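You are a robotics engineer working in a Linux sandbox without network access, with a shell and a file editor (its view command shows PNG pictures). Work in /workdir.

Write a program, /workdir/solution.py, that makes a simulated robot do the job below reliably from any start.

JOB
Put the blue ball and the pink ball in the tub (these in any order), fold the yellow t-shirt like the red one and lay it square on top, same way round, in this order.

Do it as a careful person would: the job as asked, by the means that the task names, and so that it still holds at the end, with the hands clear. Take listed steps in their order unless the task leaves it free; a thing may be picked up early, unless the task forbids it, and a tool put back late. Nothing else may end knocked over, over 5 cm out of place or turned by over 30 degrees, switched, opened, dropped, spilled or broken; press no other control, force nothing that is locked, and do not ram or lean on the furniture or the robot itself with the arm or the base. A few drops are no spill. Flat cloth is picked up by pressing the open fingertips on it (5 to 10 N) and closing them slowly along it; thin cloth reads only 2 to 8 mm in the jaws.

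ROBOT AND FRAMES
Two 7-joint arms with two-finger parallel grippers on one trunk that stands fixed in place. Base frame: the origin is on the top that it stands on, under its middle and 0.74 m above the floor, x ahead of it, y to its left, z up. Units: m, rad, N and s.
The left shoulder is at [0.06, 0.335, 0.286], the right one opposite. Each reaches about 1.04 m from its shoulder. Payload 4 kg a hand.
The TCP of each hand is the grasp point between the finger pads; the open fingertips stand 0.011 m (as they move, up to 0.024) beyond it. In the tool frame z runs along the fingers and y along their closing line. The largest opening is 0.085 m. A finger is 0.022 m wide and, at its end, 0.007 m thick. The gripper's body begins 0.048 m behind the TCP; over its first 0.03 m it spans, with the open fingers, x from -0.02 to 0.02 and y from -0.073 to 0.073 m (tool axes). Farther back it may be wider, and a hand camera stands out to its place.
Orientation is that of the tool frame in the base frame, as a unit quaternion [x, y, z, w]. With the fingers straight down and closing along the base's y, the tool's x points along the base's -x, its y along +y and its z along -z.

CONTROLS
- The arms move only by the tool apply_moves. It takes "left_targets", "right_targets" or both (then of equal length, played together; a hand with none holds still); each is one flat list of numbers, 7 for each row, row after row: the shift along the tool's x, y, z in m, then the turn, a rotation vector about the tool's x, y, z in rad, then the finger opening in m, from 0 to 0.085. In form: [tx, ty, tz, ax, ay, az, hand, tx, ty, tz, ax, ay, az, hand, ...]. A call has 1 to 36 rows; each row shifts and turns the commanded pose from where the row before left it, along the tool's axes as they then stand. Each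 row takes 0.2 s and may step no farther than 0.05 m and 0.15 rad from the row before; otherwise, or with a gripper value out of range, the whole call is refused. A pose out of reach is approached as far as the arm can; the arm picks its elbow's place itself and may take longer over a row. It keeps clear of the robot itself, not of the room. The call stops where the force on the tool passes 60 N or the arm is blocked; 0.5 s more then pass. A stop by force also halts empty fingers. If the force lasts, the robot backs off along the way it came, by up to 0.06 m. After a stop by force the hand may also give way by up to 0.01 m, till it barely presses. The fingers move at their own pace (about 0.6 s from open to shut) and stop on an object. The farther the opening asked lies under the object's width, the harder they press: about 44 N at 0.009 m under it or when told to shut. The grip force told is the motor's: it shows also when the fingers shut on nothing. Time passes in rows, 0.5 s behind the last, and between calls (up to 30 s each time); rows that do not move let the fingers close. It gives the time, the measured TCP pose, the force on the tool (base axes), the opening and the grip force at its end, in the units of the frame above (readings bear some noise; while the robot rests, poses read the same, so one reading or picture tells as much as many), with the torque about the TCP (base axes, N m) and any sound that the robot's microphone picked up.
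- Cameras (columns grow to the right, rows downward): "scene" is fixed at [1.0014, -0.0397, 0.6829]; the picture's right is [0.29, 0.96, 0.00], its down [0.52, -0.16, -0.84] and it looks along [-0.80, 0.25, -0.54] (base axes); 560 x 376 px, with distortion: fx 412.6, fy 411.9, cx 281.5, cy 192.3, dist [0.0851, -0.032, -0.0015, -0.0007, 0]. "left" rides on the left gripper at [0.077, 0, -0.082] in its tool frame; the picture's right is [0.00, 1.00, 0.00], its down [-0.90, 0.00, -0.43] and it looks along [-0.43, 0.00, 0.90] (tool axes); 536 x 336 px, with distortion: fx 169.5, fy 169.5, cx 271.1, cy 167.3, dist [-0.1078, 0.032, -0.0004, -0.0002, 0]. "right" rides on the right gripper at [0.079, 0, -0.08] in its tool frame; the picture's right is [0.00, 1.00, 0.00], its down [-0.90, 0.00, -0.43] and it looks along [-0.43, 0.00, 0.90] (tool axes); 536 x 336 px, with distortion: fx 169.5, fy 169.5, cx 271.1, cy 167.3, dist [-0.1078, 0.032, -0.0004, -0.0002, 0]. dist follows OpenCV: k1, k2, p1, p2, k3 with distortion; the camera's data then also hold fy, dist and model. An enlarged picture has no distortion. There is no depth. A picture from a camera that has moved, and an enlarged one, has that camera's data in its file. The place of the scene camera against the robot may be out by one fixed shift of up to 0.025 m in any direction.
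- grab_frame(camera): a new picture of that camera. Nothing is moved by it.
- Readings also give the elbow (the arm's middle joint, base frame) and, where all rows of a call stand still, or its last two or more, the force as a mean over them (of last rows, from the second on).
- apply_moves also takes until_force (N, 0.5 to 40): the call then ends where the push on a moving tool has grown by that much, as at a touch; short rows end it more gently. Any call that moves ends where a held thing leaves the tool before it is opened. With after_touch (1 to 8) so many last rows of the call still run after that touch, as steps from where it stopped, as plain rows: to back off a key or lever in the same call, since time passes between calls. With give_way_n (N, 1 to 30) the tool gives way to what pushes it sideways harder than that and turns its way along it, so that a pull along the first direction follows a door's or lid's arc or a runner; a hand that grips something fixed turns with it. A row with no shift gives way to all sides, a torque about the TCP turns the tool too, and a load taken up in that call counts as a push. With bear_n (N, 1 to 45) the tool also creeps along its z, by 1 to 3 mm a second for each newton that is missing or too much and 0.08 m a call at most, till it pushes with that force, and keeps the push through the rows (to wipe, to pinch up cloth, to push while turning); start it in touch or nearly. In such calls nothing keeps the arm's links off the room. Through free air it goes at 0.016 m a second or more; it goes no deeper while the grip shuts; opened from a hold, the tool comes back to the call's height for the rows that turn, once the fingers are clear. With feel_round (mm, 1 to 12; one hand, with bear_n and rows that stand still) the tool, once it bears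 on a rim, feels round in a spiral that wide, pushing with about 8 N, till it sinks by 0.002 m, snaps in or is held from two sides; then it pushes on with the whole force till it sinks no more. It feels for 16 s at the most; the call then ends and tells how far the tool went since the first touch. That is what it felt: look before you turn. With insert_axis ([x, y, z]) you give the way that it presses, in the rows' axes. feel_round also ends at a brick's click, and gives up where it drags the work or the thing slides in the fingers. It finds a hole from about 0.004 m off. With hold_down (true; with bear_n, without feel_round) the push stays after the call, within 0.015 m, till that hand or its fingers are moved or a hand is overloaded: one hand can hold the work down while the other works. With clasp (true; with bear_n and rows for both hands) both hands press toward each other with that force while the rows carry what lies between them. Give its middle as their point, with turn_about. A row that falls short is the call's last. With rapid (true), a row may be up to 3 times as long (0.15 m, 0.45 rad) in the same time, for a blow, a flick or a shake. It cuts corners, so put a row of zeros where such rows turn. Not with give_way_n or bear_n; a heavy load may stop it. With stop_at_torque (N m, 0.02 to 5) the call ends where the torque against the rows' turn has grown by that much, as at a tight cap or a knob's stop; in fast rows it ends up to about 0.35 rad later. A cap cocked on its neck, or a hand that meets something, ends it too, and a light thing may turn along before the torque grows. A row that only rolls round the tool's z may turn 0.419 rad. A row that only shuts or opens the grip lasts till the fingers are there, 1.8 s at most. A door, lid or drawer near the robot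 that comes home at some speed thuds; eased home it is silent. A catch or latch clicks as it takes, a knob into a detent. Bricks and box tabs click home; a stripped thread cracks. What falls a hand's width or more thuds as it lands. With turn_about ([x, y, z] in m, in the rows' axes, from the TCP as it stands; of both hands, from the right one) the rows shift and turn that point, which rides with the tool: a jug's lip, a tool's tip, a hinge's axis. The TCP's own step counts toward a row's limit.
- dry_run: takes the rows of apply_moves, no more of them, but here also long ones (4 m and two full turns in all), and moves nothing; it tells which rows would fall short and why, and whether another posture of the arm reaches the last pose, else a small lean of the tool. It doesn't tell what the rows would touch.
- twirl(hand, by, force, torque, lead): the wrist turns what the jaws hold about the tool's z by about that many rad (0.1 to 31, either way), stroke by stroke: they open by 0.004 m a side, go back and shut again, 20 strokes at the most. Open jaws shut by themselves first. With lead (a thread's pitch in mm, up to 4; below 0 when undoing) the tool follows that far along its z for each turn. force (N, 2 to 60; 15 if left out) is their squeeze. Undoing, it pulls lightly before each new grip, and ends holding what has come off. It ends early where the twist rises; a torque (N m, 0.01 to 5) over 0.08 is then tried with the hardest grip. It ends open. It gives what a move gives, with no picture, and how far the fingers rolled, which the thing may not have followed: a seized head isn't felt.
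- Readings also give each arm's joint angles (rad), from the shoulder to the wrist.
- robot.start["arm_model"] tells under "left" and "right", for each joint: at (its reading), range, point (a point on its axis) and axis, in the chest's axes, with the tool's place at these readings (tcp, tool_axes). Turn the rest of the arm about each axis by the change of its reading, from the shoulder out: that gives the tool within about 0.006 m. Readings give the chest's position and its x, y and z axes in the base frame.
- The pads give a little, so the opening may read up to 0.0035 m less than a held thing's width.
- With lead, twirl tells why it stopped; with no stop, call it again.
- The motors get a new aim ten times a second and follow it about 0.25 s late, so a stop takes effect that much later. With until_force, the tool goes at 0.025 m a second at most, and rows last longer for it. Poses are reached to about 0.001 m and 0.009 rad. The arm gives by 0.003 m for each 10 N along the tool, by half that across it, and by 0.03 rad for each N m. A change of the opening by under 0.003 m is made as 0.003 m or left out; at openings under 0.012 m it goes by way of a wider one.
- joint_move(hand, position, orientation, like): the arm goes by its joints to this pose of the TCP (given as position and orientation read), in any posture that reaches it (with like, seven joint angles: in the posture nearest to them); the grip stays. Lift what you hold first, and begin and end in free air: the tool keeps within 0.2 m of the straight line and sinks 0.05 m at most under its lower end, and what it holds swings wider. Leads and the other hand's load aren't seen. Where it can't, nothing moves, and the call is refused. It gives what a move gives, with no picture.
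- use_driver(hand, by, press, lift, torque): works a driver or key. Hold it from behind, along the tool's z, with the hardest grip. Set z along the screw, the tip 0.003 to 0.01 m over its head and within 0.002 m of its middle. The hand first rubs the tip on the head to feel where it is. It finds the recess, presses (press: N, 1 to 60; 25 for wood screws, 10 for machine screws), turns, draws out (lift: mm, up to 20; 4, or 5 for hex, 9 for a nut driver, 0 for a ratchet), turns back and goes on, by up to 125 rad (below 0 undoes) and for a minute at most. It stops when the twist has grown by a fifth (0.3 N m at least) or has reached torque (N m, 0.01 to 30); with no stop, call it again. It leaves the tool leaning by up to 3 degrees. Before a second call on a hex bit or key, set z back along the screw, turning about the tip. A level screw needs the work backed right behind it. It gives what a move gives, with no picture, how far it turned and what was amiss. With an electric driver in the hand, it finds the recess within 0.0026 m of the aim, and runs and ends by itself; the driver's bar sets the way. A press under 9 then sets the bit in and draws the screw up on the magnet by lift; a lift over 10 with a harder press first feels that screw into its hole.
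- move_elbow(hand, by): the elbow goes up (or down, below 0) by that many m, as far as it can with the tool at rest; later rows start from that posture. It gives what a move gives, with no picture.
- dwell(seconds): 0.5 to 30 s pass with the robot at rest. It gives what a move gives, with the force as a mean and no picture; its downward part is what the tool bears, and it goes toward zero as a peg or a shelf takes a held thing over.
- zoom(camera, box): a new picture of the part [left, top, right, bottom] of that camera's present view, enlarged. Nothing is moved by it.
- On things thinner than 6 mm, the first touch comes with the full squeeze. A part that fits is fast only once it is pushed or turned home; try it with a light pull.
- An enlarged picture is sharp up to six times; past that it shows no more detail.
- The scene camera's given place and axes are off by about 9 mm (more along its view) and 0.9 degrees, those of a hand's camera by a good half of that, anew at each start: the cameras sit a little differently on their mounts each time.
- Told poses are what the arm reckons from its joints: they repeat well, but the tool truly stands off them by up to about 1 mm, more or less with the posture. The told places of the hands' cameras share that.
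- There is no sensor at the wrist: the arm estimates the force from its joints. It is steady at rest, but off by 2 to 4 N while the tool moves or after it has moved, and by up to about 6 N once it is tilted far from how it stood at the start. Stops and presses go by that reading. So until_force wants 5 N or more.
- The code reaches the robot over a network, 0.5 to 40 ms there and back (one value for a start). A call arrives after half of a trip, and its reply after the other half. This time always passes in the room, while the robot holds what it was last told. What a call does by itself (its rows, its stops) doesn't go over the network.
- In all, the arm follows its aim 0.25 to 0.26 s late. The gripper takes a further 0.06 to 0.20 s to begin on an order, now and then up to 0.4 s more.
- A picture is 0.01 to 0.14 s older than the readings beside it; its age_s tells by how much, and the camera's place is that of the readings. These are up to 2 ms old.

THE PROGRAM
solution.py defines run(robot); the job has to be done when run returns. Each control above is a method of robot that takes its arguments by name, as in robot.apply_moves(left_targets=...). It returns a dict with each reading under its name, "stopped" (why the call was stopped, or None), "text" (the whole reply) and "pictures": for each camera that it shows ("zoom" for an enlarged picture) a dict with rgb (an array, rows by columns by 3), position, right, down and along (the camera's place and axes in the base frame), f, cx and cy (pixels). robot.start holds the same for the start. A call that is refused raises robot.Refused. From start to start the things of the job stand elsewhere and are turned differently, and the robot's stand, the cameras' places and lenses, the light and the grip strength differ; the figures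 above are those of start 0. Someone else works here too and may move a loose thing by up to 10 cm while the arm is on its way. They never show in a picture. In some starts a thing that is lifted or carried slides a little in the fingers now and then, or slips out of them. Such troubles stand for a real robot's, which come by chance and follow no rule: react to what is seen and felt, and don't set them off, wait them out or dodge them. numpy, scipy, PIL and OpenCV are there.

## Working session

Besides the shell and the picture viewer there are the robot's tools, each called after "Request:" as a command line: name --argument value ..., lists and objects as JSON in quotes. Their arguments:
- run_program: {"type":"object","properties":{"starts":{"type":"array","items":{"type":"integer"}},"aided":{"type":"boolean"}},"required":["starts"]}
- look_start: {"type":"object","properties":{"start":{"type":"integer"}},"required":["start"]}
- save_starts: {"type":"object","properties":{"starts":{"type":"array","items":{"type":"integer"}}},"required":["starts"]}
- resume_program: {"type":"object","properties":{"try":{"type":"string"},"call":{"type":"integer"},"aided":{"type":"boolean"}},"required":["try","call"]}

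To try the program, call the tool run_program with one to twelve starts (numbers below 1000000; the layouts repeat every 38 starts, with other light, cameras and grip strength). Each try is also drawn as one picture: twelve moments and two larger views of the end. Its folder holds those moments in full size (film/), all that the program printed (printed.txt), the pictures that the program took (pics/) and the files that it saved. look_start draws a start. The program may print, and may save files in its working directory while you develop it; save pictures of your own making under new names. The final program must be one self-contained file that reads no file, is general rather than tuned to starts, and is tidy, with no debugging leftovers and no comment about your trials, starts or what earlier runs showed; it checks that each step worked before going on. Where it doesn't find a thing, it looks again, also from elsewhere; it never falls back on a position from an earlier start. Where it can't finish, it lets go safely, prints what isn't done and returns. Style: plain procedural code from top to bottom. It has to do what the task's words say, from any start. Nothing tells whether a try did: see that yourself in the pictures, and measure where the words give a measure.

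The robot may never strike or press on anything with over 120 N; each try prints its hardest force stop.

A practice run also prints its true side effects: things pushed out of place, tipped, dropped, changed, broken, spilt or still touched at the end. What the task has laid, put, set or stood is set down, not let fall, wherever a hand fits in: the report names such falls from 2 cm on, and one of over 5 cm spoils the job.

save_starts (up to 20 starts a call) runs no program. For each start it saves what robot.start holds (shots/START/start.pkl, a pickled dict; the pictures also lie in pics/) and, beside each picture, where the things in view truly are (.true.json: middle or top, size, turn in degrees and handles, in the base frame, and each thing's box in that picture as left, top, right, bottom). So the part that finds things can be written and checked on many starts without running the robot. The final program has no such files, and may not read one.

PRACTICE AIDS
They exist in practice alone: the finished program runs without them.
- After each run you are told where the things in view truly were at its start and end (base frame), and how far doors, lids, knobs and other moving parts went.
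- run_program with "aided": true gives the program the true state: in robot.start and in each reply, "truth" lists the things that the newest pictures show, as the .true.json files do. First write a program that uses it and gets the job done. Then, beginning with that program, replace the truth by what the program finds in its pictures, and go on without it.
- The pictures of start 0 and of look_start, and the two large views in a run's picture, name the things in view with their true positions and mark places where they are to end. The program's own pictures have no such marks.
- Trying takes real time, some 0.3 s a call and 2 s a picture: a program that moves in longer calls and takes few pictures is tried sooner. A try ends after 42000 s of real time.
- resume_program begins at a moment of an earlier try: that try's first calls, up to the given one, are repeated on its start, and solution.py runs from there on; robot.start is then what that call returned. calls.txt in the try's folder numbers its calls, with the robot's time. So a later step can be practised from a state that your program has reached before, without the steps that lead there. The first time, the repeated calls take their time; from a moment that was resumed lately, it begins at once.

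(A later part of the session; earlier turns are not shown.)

```bash
cd /workdir/dev && wc -l *.py && cat core.py
```

```text
   17 body.py
  233 cloth.py
  327 core.py
   60 devlib.py
   14 edges.py
   33 fake.py
   28 ikm.py
   23 kin.py
    8 last.py
  181 lib.py
   12 montage.py
   18 pack.py
   13 rep.py
    9 show.py
   15 showm.py
   18 states.py
  228 steps.py
   25 top.py
   11 tri.py
  140 vision.py
 1413 total
import cv2
import numpy as np
from scipy.ndimage import gaussian_filter1d, grey_erosion
from scipy.optimize import least_squares, minimize
from scipy.spatial.transform import Rotation as Rot

HANDS = ('left', 'right')
SHOULDER = {'left': np.array([0.06, 0.335, 0.286]), 'right': np.array([0.06, -0.335, 0.286])}
UPPER_ARM, FOREARM, HAND, FINGERTIP = 0.421, 0.314, 0.334, 0.024
POLE = np.array([[0, 0, 0.03], [0.03, 0, 0.1]] + [[-0.23 * (z - 0.1), 0, z] for z in np.arange(0.16, 0.9, 0.06)])
OPEN = 0.085
COLUMN = 0.046
BALL_HEIGHT, TUB_HEIGHT, PILE_HEIGHT = 0.048, 0.03, 0.042
DRIFT = 0.14
SWING = np.interp(np.arange(18), [3, 8, 12], [0, 0.07, 0])
UP = np.array([0.0, 0.0, 1.0])
S = {}


# ---------------------------------------------------------------- poses
# A pose is [x, y, z of the shut fingertips, yaw of the camera's side, lean along x, lean along y, opening].
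# Angles are in degrees. A lean that is left out is chosen; any other value that is left out is kept.

def pose(p=None, z=None, yaw=None, lean=None, grip=None):
    q = np.full(7, np.nan)
    if p is not None:
        q[:len(p)] = p
    for part, value in ((2, z), (3, yaw), (slice(4, 6), lean), (6, grip)):
        if value is not None:
            q[part] = value
    return q


def unit(degrees):
    return np.array([np.cos(np.radians(degrees)), np.sin(np.radians(degrees))])


def heading(v):
    return np.degrees(np.arctan2(v[1], v[0]))


def nearest(angle, to, period=360):
    return to + (angle - to + period / 2) % period - period / 2


def size(v):
    return np.linalg.norm(v, axis=-1)


def axes(q):
    q = np.asarray(q, float)
    zero = np.zeros_like(q[..., 3])
    lean = Rot.from_rotvec(np.stack([q[..., 5], -q[..., 4], zero], -1), degrees=True)
    yaw = Rot.from_rotvec(np.stack([zero, zero, q[..., 3]], -1), degrees=True)
    return (lean * yaw).as_matrix() * [1, -1, -1]


def measured(hand, yaw_near):
    turn = Rot.from_quat(S['reply'][hand + '_orientation']).as_matrix()
    along = turn[:, 2]
    flat = max(size(along[:2]), 1e-9)
    lean = along[:2] / flat * np.degrees(np.arctan2(flat, -along[2]))
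    upright = Rot.from_rotvec([-lean[1], lean[0], 0], degrees=True).apply(turn[:, 0])
    tip = S['reply'][hand + '_position'] + FINGERTIP * along
    return np.array([*tip, nearest(heading(upright), yaw_near), *lean])


def outward(hand, p):
    return heading(np.array(p[:2]) - SHOULDER[hand][:2])


def raised(hand, z=0.12):
    return pose(z=max(S[hand][2], z))


def aside(hand):
    return pose(SHOULDER[hand] * [1, 1.3, 1] + [0.3, 0, 0], yaw=0, lean=(0, 0), grip=0.04)


def begin(robot):
    robot.start.setdefault('arm_model', pickle.load(open('/workdir/shots/25/start.pkl', 'rb'))['arm_model']) #DEV
    S['robot'], S['reply'], S['model'] = robot, robot.start, robot.start['arm_model']
    for hand in HANDS:
        roll = np.degrees(robot.start[hand + '_joint angles'][6]) * (1 if hand == 'right' else -1)
        width = robot.start[hand + '_grip_width']
        S[hand] = np.r_[measured(hand, outward(hand, robot.start[hand + '_position']) + roll), OPEN if width > 0.08 else 0 if width < 0.03 else width]


# ---------------------------------------------------------------- arms

def arm(hand, q):
    """Points along an arm in the poses q (elbow up), and how far each pose is from being an easy one."""
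    turn, top, tip = axes(q), SHOULDER[hand], q[:, :3]
    along = turn[:, :, 2]
    wrist = tip - HAND * along
    reach = size(wrist - top)[:, None]
    line = (wrist - top) / reach
    lift = UP - line * line[:, 2:]
    part = np.minimum((UPPER_ARM ** 2 - FOREARM ** 2 + reach ** 2) / (2 * reach), UPPER_ARM)
    elbow = top + part * line + np.sqrt(UPPER_ARM ** 2 - part ** 2) * lift / (size(lift)[:, None] + 1e-9)
    forearm = np.einsum('nji,nj->ni', turn, wrist - elbow)
    bend = np.arctan2(size(forearm[:, :2]), forearm[:, 2])
    roll = nearest(heading(forearm.T), q[:, 3] - heading((wrist - top).T))
    camera = tip + turn @ [0.07, 0, -0.105]
    points = [top - z * UP + 0 * tip for z in (0.24, 0.16, 0.08)] + [top + (elbow - top) * k / 5 for k in range(5)]
    points += [elbow + (wrist - elbow) * k / 4 for k in range(4)] + [wrist + along * 0.06 * k for k in range(5)] + [camera]
    points = np.stack(points, 1)
    own = size(points[:, 13:, None] - points[:, None, :5]).min((1, 2))
    pole = size(points[:, 8:, None] - POLE).min((1, 2))
    strain = np.stack([0.275 - reach[:, 0], reach[:, 0] - 0.70, (bend - 1.92) * 0.3, 0.13 - size((wrist - top)[:, :2]),
                       0.105 - own, 0.085 - pole, 0.045 - points[:, 12:, 2].min(1), (abs(roll) - 150) * 0.002, (0.3 - bend) * 0.1,
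                       0.4 * (((top - elbow)[:, :2] * unit(heading(line.T)).T).sum(1) - 0.17)], 1)
    return points, np.maximum(strain, 0)


def strain(paths, room=0.125):
    (left, a), (right, b) = (arm(hand, paths[hand]) for hand in HANDS)
    gap = (size(left[:, :, None] - right[:, None]) - SWING[:, None] - SWING).min(2)
    return np.c_[a, b, np.maximum(room - gap, 0)]


def choose_leans(paths, room):
    """Fill in the free leans: smooth, small, within reach, and clear of the other arm and the pole."""
    leans = np.concatenate([paths[hand][:, 4:6] for hand in HANDS], 1)
    free = np.repeat(np.stack([paths[hand][:, 7] > 0 for hand in HANDS], 1), 2, 1)

    def trouble(values):
        paths['left'][:, 4:6], paths['right'][:, 4:6] = values[:, :2], values[:, 2:]
        return ((strain(paths, room) * 400) ** 2).sum(1)

    def cost(x):
        leans[free] = x
        base = trouble(leans)
        slope = np.stack([(trouble(leans + nudge) - base) / 0.01 for nudge in np.eye(4) * 0.01], 1) + 2 * leans / 40 ** 2
        change = np.diff(leans, axis=0) / 5
        slope[1:] += 2 * change / 5
        slope[:-1] -= 2 * change / 5
        return base.sum() + (change ** 2).sum() + ((leans / 40) ** 2).sum(), slope[free]

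    if free.any():
        leans[free] = minimize(cost, leans[free], jac=True, method='L-BFGS-B', options={'maxiter': 40}).x
    trouble(leans)


def stretched(marks, counts):
    """Rows that go from mark to mark in so many even steps each."""
    at = np.r_[0, np.cumsum(counts)]
    return np.stack([np.interp(np.arange(at[-1] + 1), at, column) for column in np.transpose(marks)], 1)


def plan(ways, step, rows):
    """Rows of poses for both hands through their waypoints. An eighth column tells where the lean is free."""
    count, marks = len(next(iter(ways.values()))), {}
    for hand in HANDS:
        marks[hand] = [np.r_[S[hand], 0]]
        for q in ways.get(hand, [S[hand]] * count):
            marks[hand].append(np.r_[np.where(np.isnan(q), marks[hand][-1][:7], q), np.isnan(q[4])])
    changes = np.diff(list(marks.values()), axis=1)
    needed = np.maximum(size(changes[..., :3]) / step, size(changes[..., 3:6]) / 12).max(0)
    return {hand: stretched(marks[hand], np.maximum(np.ceil(needed - 1e-6), rows)) for hand in HANDS}


def rows_of(path):
    turn = axes(path)
    tcp = path[:, :3] - FINGERTIP * turn[:, :, 2]
    shift = np.einsum('nji,nj->ni', turn[:-1], np.diff(tcp, axis=0))
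    twist = Rot.from_matrix(np.einsum('nji,njk->nik', turn[:-1], turn[1:])).as_rotvec()
    return np.c_[shift, twist, np.clip(path[1:, 6], 0, OPEN)]


def tool_from_joints(hand, angles):
    """The tool's place and axes, its Jacobian and the elbow at these joint angles."""
    model = S['model'][hand]
    turn, shift, points, lines = np.eye(3), SHOULDER[hand][2] * UP, [], []
    for point, line, change in zip(np.array(model['point']), np.array(model['axis']), angles - model['at']):
        points.append(turn @ point + shift)
        lines.append(turn @ line)
        turn = turn @ cv2.Rodrigues(line * change)[0]
        shift = points[-1] - turn @ point
    tcp = turn @ model['tcp'] + shift
    return tcp, turn @ np.transpose(model['tool_axes']), np.c_[np.cross(lines, tcp - points), lines].T, points[3]


def elbow_drift(hand, path):
    """How far the elbow will swing aside along a path, as the arm moves its joints no more than it must."""
    angles, elbows = np.array(S['reply'][hand + '_joint angles'], float), []
    for tip, wanted in zip(path[:, :3], axes(path)):
        for part in (0.4, 0.7, 1.0):
            tcp, turn, slope, elbow = tool_from_joints(hand, angles)
            miss = np.r_[tip - FINGERTIP * wanted[:, 2] - tcp, Rot.from_matrix(wanted @ turn.T).as_rotvec()]
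            angles += part * slope.T @ np.linalg.solve(slope @ slope.T + 1e-4 * np.eye(6), miss)
        elbows.append(tool_from_joints(hand, angles)[3])
    return size(elbows - arm(hand, path)[0][:, 8])


def rows_with_elbow_up(hand, path):
    """Lift the elbow back up if it has swung aside; gives the number of rows for which it will stay there."""
    drift = elbow_drift(hand, path)
    if drift.max() > DRIFT and drift[0] > 0.06:
        before = S['reply'] #DEV
        S['reply'] = S['robot'].move_elbow(hand=hand, by=0.1)
        log('   ELBOW', hand, round(drift[0], 2), round(drift.max(), 2), '->', np.round(elbow_drift(hand, path)[[0, -1]], 2), round(S['reply']['time'] - before['time'], 1), 's') #DEV
        drift = elbow_drift(hand, path)
    too_far = drift > max(DRIFT, drift[0] + 0.03)
    return max(too_far.argmax() - 1, 3) if too_far.any() else len(path) - 1


def play(paths, hands, options):
    """Play the rows of the hands that move. Gives the rows that are left where the arms fell short."""
    steps = np.array([rows_of(paths[hand]) for hand in hands])
    counts = np.maximum(np.ceil(np.maximum(size(steps[..., :3]) / 0.048, size(steps[..., 3:6]) / 0.14).max(0)), 1)
    paths = {hand: stretched(path, counts) for hand, path in paths.items()}
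    while len(paths['left']) > 1:
        count = min(rows_with_elbow_up(hand, paths[hand][:37]) for hand in hands)
        part = {hand: paths[hand][:count + 1, :7] for hand in hands}
        S['reply'] = S['robot'].apply_moves(**{hand + '_targets': rows_of(path).ravel().tolist() for hand, path in part.items()}, **options)
        note(part) #DEV
        misses = {hand: part[hand][:, :6] - measured(hand, part[hand][-1, 3]) for hand in hands}
        arrived = not S['reply']['stopped'] and all(size(miss[-1, :3]) < 0.015 and size(miss[-1, 3:]) < 6 for miss in misses.values())
        reached = {hand: count if arrived else (size(miss[:, :3]) + size(miss[:, 3:]) / 500).argmin() for hand, miss in misses.items()}
        for hand in hands:
            S[hand] = part[hand][reached[hand]].copy()
            if options or not arrived:
                S[hand][:6] = measured(hand, S[hand][3])
        if not arrived:
            log('   SHORT') #DEV
            return {hand: np.r_[[np.r_[S[hand], 0]], path[min(reached.values()):]] for hand, path in paths.items()}
        paths = {hand: path[count:] for hand, path in paths.items()}
    return None


def move(left=None, right=None, step=0.045, rows=1, **options):
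    """Take the hands through their waypoints, with more room between the arms if they block each other. Tells whether they got there."""
    ways = {hand: way if isinstance(way, list) else [way] for hand, way in zip(HANDS, (left, right)) if way is not None}
    paths = plan(ways, np.array(step), np.array(rows))
    for room in (0.125, 0.165):
        choose_leans(paths, room)
        paths = play(paths, list(ways), options)
        if paths is None or options or 'other arm' not in (S['reply']['stopped'] or 'other arm'):
            break
        for hand in HANDS:
            S['reply'] = S['robot'].move_elbow(hand=hand, by=0.1)
    return paths is None


# ---------------------------------------------------------------- cameras

def project(picture, points):
    d = np.asarray(points, float) - picture['position']
    depth = d @ picture['along']
    x, y = (d @ picture[axis] / np.maximum(depth, 1e-3) for axis in ('right', 'down'))
    if picture.get('dist') is not None:
        k1, k2, p1, p2 = picture['dist'][:4]
        r2 = np.minimum(x * x + y * y, 25)
        s = 1 + k1 * r2 + k2 * r2 * r2
        x, y = x * s + 2 * p1 * x * y + p2 * (r2 + 2 * x * x), y * s + p1 * (r2 + 2 * y * y) + 2 * p2 * x * y
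    u = np.where(depth > 1e-3, picture['f'] * x + picture['cx'], -1e4)
    return np.stack([u, picture.get('fy', picture['f']) * y + picture['cy']], -1)


def rays(picture, pixels):
    matrix = np.array([[picture['f'], 0, picture['cx']], [0, picture.get('fy', picture['f']), picture['cy']], [0, 0, 1.0]])
    lens = np.array(picture['dist'] if picture.get('dist') is not None else [0] * 5, float)
    flat = cv2.undistortPointsIter(np.array(pixels, float).reshape(-1, 1, 2), matrix, lens, None, None, (3, 40, 1e-6))[:, 0]
    d = flat @ [picture['right'], picture['down']] + picture['along']
    return d / size(d)[:, None]


def on_plane(picture, pixels, z):
    d = rays(picture, pixels)
    return picture['position'] + d * ((z - picture['position'][2]) / d[:, 2:])


def viewpoint(place, target, yaw):
    """The pose that puts the hand's camera at a place, looking at a target."""
    way = np.subtract(target, place) / size(np.subtract(target, place))
    lean = least_squares(lambda l: axes([0, 0, 0, yaw, *l]) @ [-0.43, 0, 0.903] - way, [0.0, 0.0]).x
    return pose(place - axes([0, 0, 0, yaw, *lean]) @ [0.078, 0, -0.081 - FINGERTIP], yaw=yaw, lean=lean)


def photo(camera):
    S['seen'] = S['robot'].grab_frame(camera=camera) #DEV
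    return S['seen']['pictures'][camera] #DEV
    return S['robot'].grab_frame(camera=camera)['pictures'][camera]


def enlarged(camera, picture, points):
    pixels = project(picture, points)
    box = np.r_[np.maximum(pixels.min(0), 0), np.minimum(pixels.max(0), picture['rgb'].shape[1::-1])]
    return S['robot'].zoom(camera=camera, box=[int(v) for v in box])['pictures']['zoom']


# ---------------------------------------------------------------- pinching cloth

def pinch_poses(spots):
    """Poses for pinches, given as hand: (place, wished yaw). The tool leans only about its closing line, so both fingertips touch."""
    swing, tilt = (grid.ravel() for grid in np.meshgrid(np.arange(-90, 91, 15.0), np.arange(-30, 46, 5.0)))
    options = {hand: np.array([np.r_[S[hand] if holds_cloth(hand) else aside(hand), 0]]) for hand in HANDS}
    for hand, (place, yaw) in spots.items():
        q = np.c_[np.tile(place[:2], (len(tilt), 1)), 0.011 * abs(np.sin(np.radians(tilt))), yaw + swing, (tilt * unit(yaw + swing)).T,
                  0 * tilt, (tilt / 30) ** 2 + (swing / 35) ** 2]
        options[hand] = q[(((arm(hand, q)[1] * 400) ** 2).sum(1) + q[:, 7]).argsort()[:60]]
    picks = np.meshgrid(*(range(len(options[hand])) for hand in HANDS))
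    pairs = {hand: options[hand][pick.ravel()] for hand, pick in zip(HANDS, picks)}
    cost = ((strain(pairs) * 400) ** 2).sum(1) + pairs['left'][:, 7] + pairs['right'][:, 7]
    return {hand: pairs[hand][cost.argmin(), :7] for hand in spots}, cost.min()


def holds_cloth(hand):
    return S[hand][6] == 0 and S['reply'][hand + '_grip_width'] > 0.0012


def pinch(spots, width=0.04, press=0.0005):
    """Press the open fingertips on the cloth and shut them, once more and harder if they come up empty."""
    poses = pinch_poses(spots)[0]
    for depth in (press, press + 0.0015):
        ways = {hand: [raised(hand)] + [aside(hand)] * 5 for hand in HANDS if not holds_cloth(hand)}
        for hand, q in poses.items():
            here = dict(p=q[:2], yaw=q[3], lean=q[4:6])
            ways[hand] = [raised(hand, 0.03 if size(S[hand][:2] - q[:2]) < 0.02 else 0.11), pose(q[:2], 0.1, q[3], grip=width),
                          pose(z=q[2] + 0.03, **here), pose(z=q[2] - depth, **here), pose(z=q[2] + 0.001 - depth, grip=0, **here), pose(**here)]
        if not move(**ways, rows=[1, 1, 2, 2, 1, 1]):
            return False
        poses = {hand: q for hand, q in poses.items() if not holds_cloth(hand)}
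        if not poses:
            return True
    return False
```

```bash
cd /workdir/dev && cat vision.py steps.py
```

```text
# ---------------------------------------------------------------- finding things
# A patch is the list of the map's points that a thing covers. A box is [x, y, heading, length, width].

CELL = 0.002
MAP = np.array([-0.3, -1.0]) + CELL * np.stack(np.mgrid[:560, :1000], -1)


def colours(picture):
    """Which pixels show which colour, judged against the colour of the table."""
    rgb = cv2.GaussianBlur(picture['rgb'].astype(np.float32), (0, 0), 0.7) + 2
    bright = rgb.max(2)
    pale = rgb[(rgb.min(2) > 0.62 * bright) & (bright > 0.55 * np.percentile(bright, 95))]
    r, g, b = np.moveaxis(rgb / (np.median(pale, 0) if len(pale) > 100 else bright.mean()), 2, 0)
    lit = np.maximum(np.maximum(r, g), b) > 0.17
    return {'yellow': lit & (b < 0.47 * g) & (g > 0.62 * r) & (g < 1.1 * r),
            'red': lit & (g < 0.52 * r) & (b < 1.35 * g) & (b < 0.6 * r),
            'pink': lit & (g < 0.78 * r) & (b > 1.2 * g) & (b < 1.1 * r),
            'blue': lit & (r < 0.55 * b) & (g < 0.62 * b),
            'teal': lit & (r < 0.62 * g) & (g > 0.7 * b) & (g < 1.25 * b),
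            'floor': lit & (b < 0.75 * r) & (b > 0.47 * g) & (b < 0.9 * g) & (g > 0.55 * r) & (g < 0.9 * r)}


def chart(picture, z):
    """The colours of a picture, redrawn on the map for things at the height z."""
    pixels = project(picture, np.dstack([MAP, np.full(MAP.shape[:2], z)])).astype(np.float32)
    return {name: cv2.remap(mask.astype(np.float32), pixels, None, cv2.INTER_LINEAR) > 0.5 for name, mask in colours(picture).items()}


def disc(radius):
    return cv2.getStructuringElement(cv2.MORPH_ELLIPSE, (2 * round(radius / CELL) + 1,) * 2)


def outlines(mask, bridge=0.002):
    """Outlines of the patches in a mask, in the map's cells, largest first."""
    mask = cv2.morphologyEx(mask.astype(np.uint8), cv2.MORPH_CLOSE, disc(bridge))
    mask = cv2.morphologyEx(mask, cv2.MORPH_OPEN, disc(0.002))
    return sorted(cv2.findContours(mask, cv2.RETR_EXTERNAL, cv2.CHAIN_APPROX_NONE)[0], key=cv2.contourArea, reverse=True)


def filled(outline):
    return cv2.drawContours(np.zeros(MAP.shape[:2], np.uint8), [outline], -1, 1, -1) > 0


def area(patch):
    return len(patch) * CELL ** 2


def in_frame(points, origin, degrees):
    """Points as distances along a heading and to its left."""
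    return (points - origin[:2]) @ np.stack([unit(degrees), unit(degrees + 90)], 1)


def from_frame(points, origin, degrees):
    return origin[:2] + np.asarray(points) @ np.stack([unit(degrees), unit(degrees + 90)])


def box_round(patch):
    middle, sides, turn = cv2.minAreaRect(patch.astype(np.float32))
    return np.array([*middle, turn + 90 * (sides[1] > sides[0]), max(sides) + CELL, min(sides) + CELL])


def find_shirt(picture, z=0.005):
    """The yellow shirt: its outline, its patch and the patch of its print."""
    seen = chart(picture, z)
    for outline in outlines((seen['yellow'] | seen['blue']) & (MAP[..., 0] < S['edge'] + 0.02), 0.005)[:4]:
        inside = cv2.dilate(filled(outline).astype(np.uint8), disc(0.002)) > 0
        if area(MAP[inside & seen['yellow']]) > 0.008:
            outline = outlines(inside)[0][:, 0]
            return {'outline': MAP[outline[:, 1], outline[:, 0]], 'patch': MAP[inside], 'print': MAP[inside & seen['blue']]}
    return None


def find_ball(picture, colour):
    """The middle of the roundest ball-sized patch of a colour that is not a print on a shirt."""
    seen, balls = chart(picture, BALL_HEIGHT / 2), []
    for outline in outlines(seen[colour])[:6]:
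        inside = filled(outline)
        box = box_round(MAP[inside])
        ring = (cv2.dilate(inside.astype(np.uint8), disc(0.02)) > 0) & ~inside
        cloth = (seen['red'] | seen['yellow'])[ring].mean()
        if 0.033 < box[4] < 0.065 and box[3] < 0.085 and cloth < 0.25:
            balls.append((size(box[3:] - BALL_HEIGHT) + 0.2 * cloth, MAP[inside].mean(0)))
    return min(balls, key=lambda ball: ball[0])[1] if balls else None


def find_tub(picture):
    seen = chart(picture, TUB_HEIGHT)
    found = outlines(seen['teal'], 0.012)
    box = box_round(MAP[filled(found[0])]) if found else np.zeros(5)
    return box if 0.11 < box[3] < 0.17 and 0.055 < box[4] < 0.11 else None


def find_pile(picture):
    """The box of the red shirt, heading away from its collar: that is the end where its corners are cut away."""
    found = outlines(chart(picture, PILE_HEIGHT)['red'])
    if not found:
        return None
    patch = MAP[filled(cv2.convexHull(found[0]))]
    box = box_round(patch)
    along = in_frame(patch, box, box[2])[:, 0]
    box[2] = nearest(box[2] + 180 * ((along > box[3] / 2 - 0.016).sum() < (along < 0.016 - box[3] / 2).sum()), 0)
    return box if area(patch) > 0.85 * box[3] * box[4] and box[3] > 1.1 * box[4] > 0.17 else None


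def find_edge(picture):
    """How far ahead the table ends."""
    floor = cv2.morphologyEx(chart(picture, 0)['floor'].astype(np.uint8), cv2.MORPH_OPEN, disc(0.014)) > 0
    floor = (floor & (MAP[..., 0] > 0.2))[:, abs(MAP[0, :, 1] - 0.15) < 0.45]
    return np.median(MAP[floor.argmax(0), 0, 0][floor.any(0)]) if floor.any(0).sum() > 100 else None


def corners(outline):
    """For each point of an outline: how unlike the corner of a cut piece it is, and the way into the cloth."""
    outline = gaussian_filter1d(outline, 1, axis=0, mode='wrap')
    back, ahead = (np.stack([np.roll(outline, way * k, 0) - outline for k in range(2, 21)]) for way in (1, -1))
    arms = [side[-1] / size(side[-1])[:, None] for side in (back, ahead)]
    bent = sum(abs(np.einsum('kni,ni->kn', side, line[:, ::-1] * [1, -1])).mean(0) for side, line in zip((back, ahead), arms))
    angle = np.degrees(np.arccos(np.clip((arms[0] * arms[1]).sum(1), -1, 1)))
    inward = (arms[0] + arms[1]) / (size(arms[0] + arms[1])[:, None] + 1e-9)
    inside = [cv2.pointPolygonTest(outline.astype(np.float32), tuple(p), False) > 0 for p in outline + 0.012 * inward]
    return np.where(inside, bent / 0.002 + np.maximum(abs(angle - 85) - 15, 0) / 15, np.inf), inward


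def find_hem(shirt, towards):
    """The two corners of the hem, left and right as seen from the collar, if the shirt has such a straight and square end that way."""
    found = []
    for way in range(towards - 25, towards + 26, 5):
        ends = shirt['outline'][[(shirt['outline'] @ unit(way + turn)).argmax() for turn in (45, -45)]]
        width, up = size(ends[0] - ends[1]), heading(ends[0] - ends[1]) + 90
        if 0.25 < width < 0.35:
            u, v = in_frame(shirt['patch'], ends.mean(0), up).T
            inside = (u > 0) & (u < 0.08) & (abs(v) < width / 2)
            flaw = 1 + (area(u[(u < 0.08) & ~inside]) - area(u[inside])) / (0.08 * width)
            if area(shirt['print']) < 0.003 or size(in_frame(shirt['print'].mean(0), ends.mean(0), up) - [0.22, 0]) < 0.06:
                found.append((flaw + abs(width - 0.315), ends))
    flaw, ends = min(found, key=lambda hem: hem[0], default=(1, None))
    log('HEM', round(flaw, 2), None if ends is None else np.round(ends, 3).tolist()) #DEV
    return ends if flaw < 0.27 else None


# ---------------------------------------------------------------- looking

SWEEP = np.array([[0.24, 0.55], [0.28, -0.05], [0.33, -0.6], [0.3, 0.25], [0.2, 0.8], [0.25, -0.3]])


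def hand_for(place):
    return 'left' if place[1] > 0.2 else 'right'


def view(place, reach, turn=0, hand=None):
    """An enlarged picture of the table round a place, from a hand held above it."""
    place, hand = np.array(place[:2]), hand or hand_for(place)
    yaw = turn + (20 if place[1] > 0.4 else 0)
    spot = viewpoint([*place, 0.48], [*(place - 0.155 * unit(yaw)), 0], yaw)
    spot[6] = OPEN
    ways = {side: [raised(side), aside(side), pose()] for side in HANDS if size(S[side][:2] - place) < 0.42 and not holds_cloth(side)}
    move(**{**ways, hand: [raised(hand), spot, spot]})
    S['wide'] = photo(hand)
    return enlarged(hand, S['wide'], np.c_[from_frame(reach * np.array([[0.7, 1], [0.7, -1], [-0.7, 1], [-0.7, -1]]), place, yaw), np.zeros(4)])


def find(finder, near, reach=0.36):
    """Look for a thing near a place, then from the sides, then all over the table."""
    for place, turn in [(near, 0), (near, 40), (near, -40)] + [(place, 0) for place in SWEEP]:
        found = finder(view(place, reach, turn))
        if found is not None:
            return found
        reach = 0.42
    return None


# ---------------------------------------------------------------- balls

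def box_gap(boxes, points):
    """How far boxes are from the nearest of some points; below 0 where one is inside."""
    gap, (c, s) = np.inf, unit(boxes[..., 2])
    for point in points:
        x, y = np.moveaxis(point - boxes[..., :2], -1, 0)
        along, across = abs(x * c + y * s) - boxes[..., 3] / 2, abs(y * c - x * s) - boxes[..., 4] / 2
        gap = np.minimum(gap, np.hypot(np.maximum(along, 0), np.maximum(across, 0)) + np.minimum(np.maximum(along, across), 0))
    return gap


def rim(box):
    steps = np.linspace(-0.5, 0.5, 9)
    return from_frame([p for a in steps for b in (-0.5, 0.5) for p in ([a, b], [b, a])] * box[3:], box, box[2])


def grasp_pose(hand, place, z, yaws, near=()):
    """The easiest pose at a place that has one of these yaws and keeps the open fingers off the points near it."""
    yaw, tilt = (grid.ravel() for grid in np.meshgrid(nearest(np.array(yaws), outward(hand, place)), np.arange(-20, 41, 5.0)))
    q = np.c_[np.tile([*place[:2], z], (len(yaw), 1)), yaw, (tilt * unit(yaw)).T, 0 * yaw]
    room = box_gap(np.c_[q[:, :2], yaw + 90, np.tile([0.11, 0.025], (len(yaw), 1))], near)
    cost = ((arm(hand, q)[1] * 400) ** 2).sum(1) + (tilt / 20) ** 2 + ((yaw - S[hand][3]) / 120) ** 2 + (np.maximum(0.025 - room, 0) * 150) ** 2
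    return q[cost.argmin()]


def backed(q, distance, grip=np.nan):
    return np.r_[q[:3] - distance * axes(q)[:, 2], q[3:6], grip]


def holds_ball(hand):
    return S['reply'][hand + '_grip_width'] > BALL_HEIGHT - 0.007


def take_ball(hand, colour, ball, near):
    for _ in range(3):
        q = grasp_pose(hand, ball, 0.013, np.arange(0, 360, 15.0), near)
        move(**{hand: [raised(hand), backed(q, 0.13, OPEN), backed(q, 0.08), backed(q, 0.08)]})
        seen = find_ball(photo(hand), colour)
        log('BALL', colour, ball, seen) #DEV
        if seen is None or size(seen - ball) > 0.15:
            return False
        ball, shift = seen, size(seen - ball)
        if shift < 0.02:
            q[:2] = ball
            if move(**{hand: [backed(q, 0.06), backed(q, 0)]}, until_force=15):
                move(**{hand: [pose(lean=q[4:6], grip=BALL_HEIGHT - 0.011), pose(lean=q[4:6]), backed(q, 0.1)]})
            return holds_ball(hand)
    return False


def set_ball_in_tub(hand, tub, other):
    """Lower the held ball into the end of the tub that is farther from the other ball."""
    for _ in range(3):
        end = max((from_frame([a, 0], tub, tub[2]) for a in (-0.033, 0.033)), key=lambda p: size(p - other))
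        q = grasp_pose(hand, end, TUB_HEIGHT - 0.001, [tub[2], tub[2] + 180])
        above = backed(q, 0.13) - np.r_[0.04 * unit(q[3]), np.zeros(5)]
        move(**{hand: [raised(hand), above, above]})
        seen = find_tub(photo(hand))
        log('TUB', tub, seen) #DEV
        if not holds_ball(hand):
            return
        if seen is None:
            continue
        tub, shift = seen, seen[:2] - tub[:2]
        if size(shift) < 0.02:
            q[:2] += shift
            move(**{hand: backed(q, 0.045)})
            move(**{hand: backed(q, 0)}, until_force=8)
            move(**{hand: [pose(lean=q[4:6], grip=0.065), pose(lean=q[4:6]), backed(q, 0.1)]})
            return
    put_down(hand)


def put_down(hand):
    move(**{hand: [pose(S['taken from'], 0.12), pose(z=0.05)]})
    move(**{hand: pose(z=0.013)}, until_force=8)
    move(**{hand: [pose(grip=OPEN), pose(), raised(hand)]})


def in_tub(ball, tub):
    return box_gap(tub, [ball]) < -0.01


def tub_and_balls(picture):
    things = find_tub(picture), {colour: find_ball(picture, colour) for colour in ('blue', 'pink')}, find_pile(picture)
    return None if things[0] is None or any(ball is None for ball in things[1].values()) else things


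def put_balls_in_tub():
    near = SWEEP[0]
    for _ in range(8):
        found = find(tub_and_balls, near, 0.42)
        if found is None:
            return False
        tub, balls, pile = found
        S['tub'], hand = tub, hand_for(tub)
        left_over = sorted((colour for colour in balls if not in_tub(balls[colour], tub)), key=lambda colour: -size(balls[colour] - tub[:2]))
        if not left_over:
            return True
        S['taken from'] = balls.pop(left_over[0])
        other, = balls.values()
        things = np.concatenate([rim(box) for box in (tub, np.r_[other, 0, 0.045, 0.045], pile) if box is not None])
        if take_ball(hand, left_over[0], S['taken from'], things):
            set_ball_in_tub(hand, tub, other)
    return False


# ---------------------------------------------------------------- sliding the pile

PILE_ROOM = [0.23, 0.19]


def route(pile, tub, is_goal):
    """The shortest way for the pile to a goal, clear of the tub and of the arm's foot."""
    cell = np.array([0.01, 0.01, 5])
    steps = np.stack(np.mgrid[-1:2, -1:2, -1:2], -1)
    lengths = size(steps * [0.01, 0.01, 0.02])
    boxes = np.r_[pile[:3], PILE_ROOM] + np.stack(np.mgrid[-30:31, -48:49, -10:11, :1, :1], -1)[:, :, :, 0, 0] * [*cell, 0, 0]
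    gap = np.minimum(box_gap(boxes, rim(tub)), box_gap(boxes, [SHOULDER['left'][:2]]) - COLUMN)
    toll = (np.maximum(0.02 - gap, 0) / 0.04) ** 2
    cost = np.where(is_goal(boxes), toll, 1e3)
    for _ in range(65):
        cost = np.minimum(cost, grey_erosion(cost, structure=-lengths, mode='nearest') + toll)
    way, steps, lengths = [np.array(cost.shape) // 2], steps.reshape(-1, 3), lengths.ravel()
    while cost[tuple(way[-1])] > toll[tuple(way[-1])] and len(way) < 66:
        near = np.clip(way[-1] + steps, 0, np.array(cost.shape) - 1)
        way.append(near[(cost[tuple(near.T)] + np.where(lengths > 0, lengths, 1e3)).argmin()])
    way = tuple(np.transpose(way))
    smooth = gaussian_filter1d(boxes[way][:, :3], 1.2, axis=0, mode='nearest')
    return np.r_[[pile[:3]], smooth[1:-1], boxes[way][-1:, :3]] if is_goal(boxes[way][-1]) and gap[way][2:].min(initial=1) > -0.005 else None


def press_and_slide(hand, places, yaws, z, force):
    """Press the open fingertips on something and take it along over the table."""
    count = len(places)
    ways = [np.c_[places, np.full(count, z), yaws, (tilt * unit(yaws)).T, np.full(count, OPEN)] for tilt in (0, 6, -6, 12, -12, 18, 24, 30)]
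    way = min(ways, key=lambda q: ((arm(hand, q)[1] * 400) ** 2).sum(1).mean() + (size(q[0, 4:6]) / 20) ** 2)
    move(**{hand: [raised(hand), backed(way[0], 0.09, OPEN), backed(way[0], 0.03), way[0]]}, step=[0.045, 0.045, 0.03, 0.015])
    move(**{hand: list(way)}, step=0.02, rows=[6] + [1] * (count - 1), bear_n=force)
    move(**{hand: backed(S[hand], 0.08)}, step=0.03)


def slide_pile(way, z):
    way = way[np.unique(np.linspace(0, len(way) - 1, 26).round().astype(int))]
    press_and_slide('left', [from_frame([0.03, 0.04], box, box[2]) for box in way], way[:, 2] + 90, z, 14)


def turn_pile(pile, to):
    """Turn the pile on the spot, with a fingertip against each of two opposite corners."""
    turns, way, choices = np.linspace(pile[2], to, 12), np.sign(to - pile[2]), []
    for normal, out, off in ((0, 0.115, 0.062), (90, 0.098, 0.075)):
        for flip in (0, 180):
            paths = {}
            for hand, side in zip(HANDS, (0, 180)):
                normals = turns + normal + flip + side
                places = np.array([from_frame([out + 0.008, way * off], pile, n) for n in normals])
                yaws = normals + nearest(normals[6], outward(hand, places[6]), 180) - normals[6]
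                paths[hand] = np.c_[places, np.full(12, 0.008), yaws, np.zeros((12, 3)), np.ones(12), normals]
            choose_leans(paths, 0.125)
            choices.append((((strain(paths) * 400) ** 2).sum(1).mean() + sum((size(q[:, 4:6]) ** 2).mean() for q in paths.values()) / 20 ** 2, paths))
    log('TURN', [round(c[0], 1) for c in choices]) #DEV
    ways = {}
    for hand, q in min(choices, key=lambda choice: choice[0])[1].items():
        clear = [q[i, :7] + np.r_[0.025 * unit(q[i, 8]), np.zeros(5)] for i in (0, -1)]
        ways[hand] = [raised(hand), pose(clear[0][:2], 0.14, q[0, 3], grip=0), clear[0], *q[:, :7], clear[1], pose(z=0.14)]
    return move(**ways, step=[0.045, 0.045, 0.035] + [0.015] * 13 + [0.045])


def pile_and_tub(picture):
    things = find_pile(picture), find_tub(picture)
    return None if any(thing is None for thing in things) else things


def bring_pile(station):
    """Slide the pile to where both hands reach it, and turn it as asked."""
    near = SWEEP[0]
    for _ in range(6):
        found = find(pile_and_tub, near, 0.42)
        if found is None:
            return False
        S['pile'], S['tub'] = found
        S.setdefault('home', S['pile'])
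        log('PILE', np.round(S['pile'], 3)) #DEV
        if size(S['pile'][:2] - station[:2]) > 0.035:
            way = route(S['pile'], S['tub'], lambda boxes: size(boxes[..., :2] - station[:2]) < 0.008)
            if way is None:
                return False
            slide_pile(way, PILE_HEIGHT - 0.005)
        elif abs(S['pile'][2] - station[2]) > 8:
            turn_pile(S['pile'], station[2])
        else:
            return True
        near = station[:2] + [0, 0.15]
    return False
```

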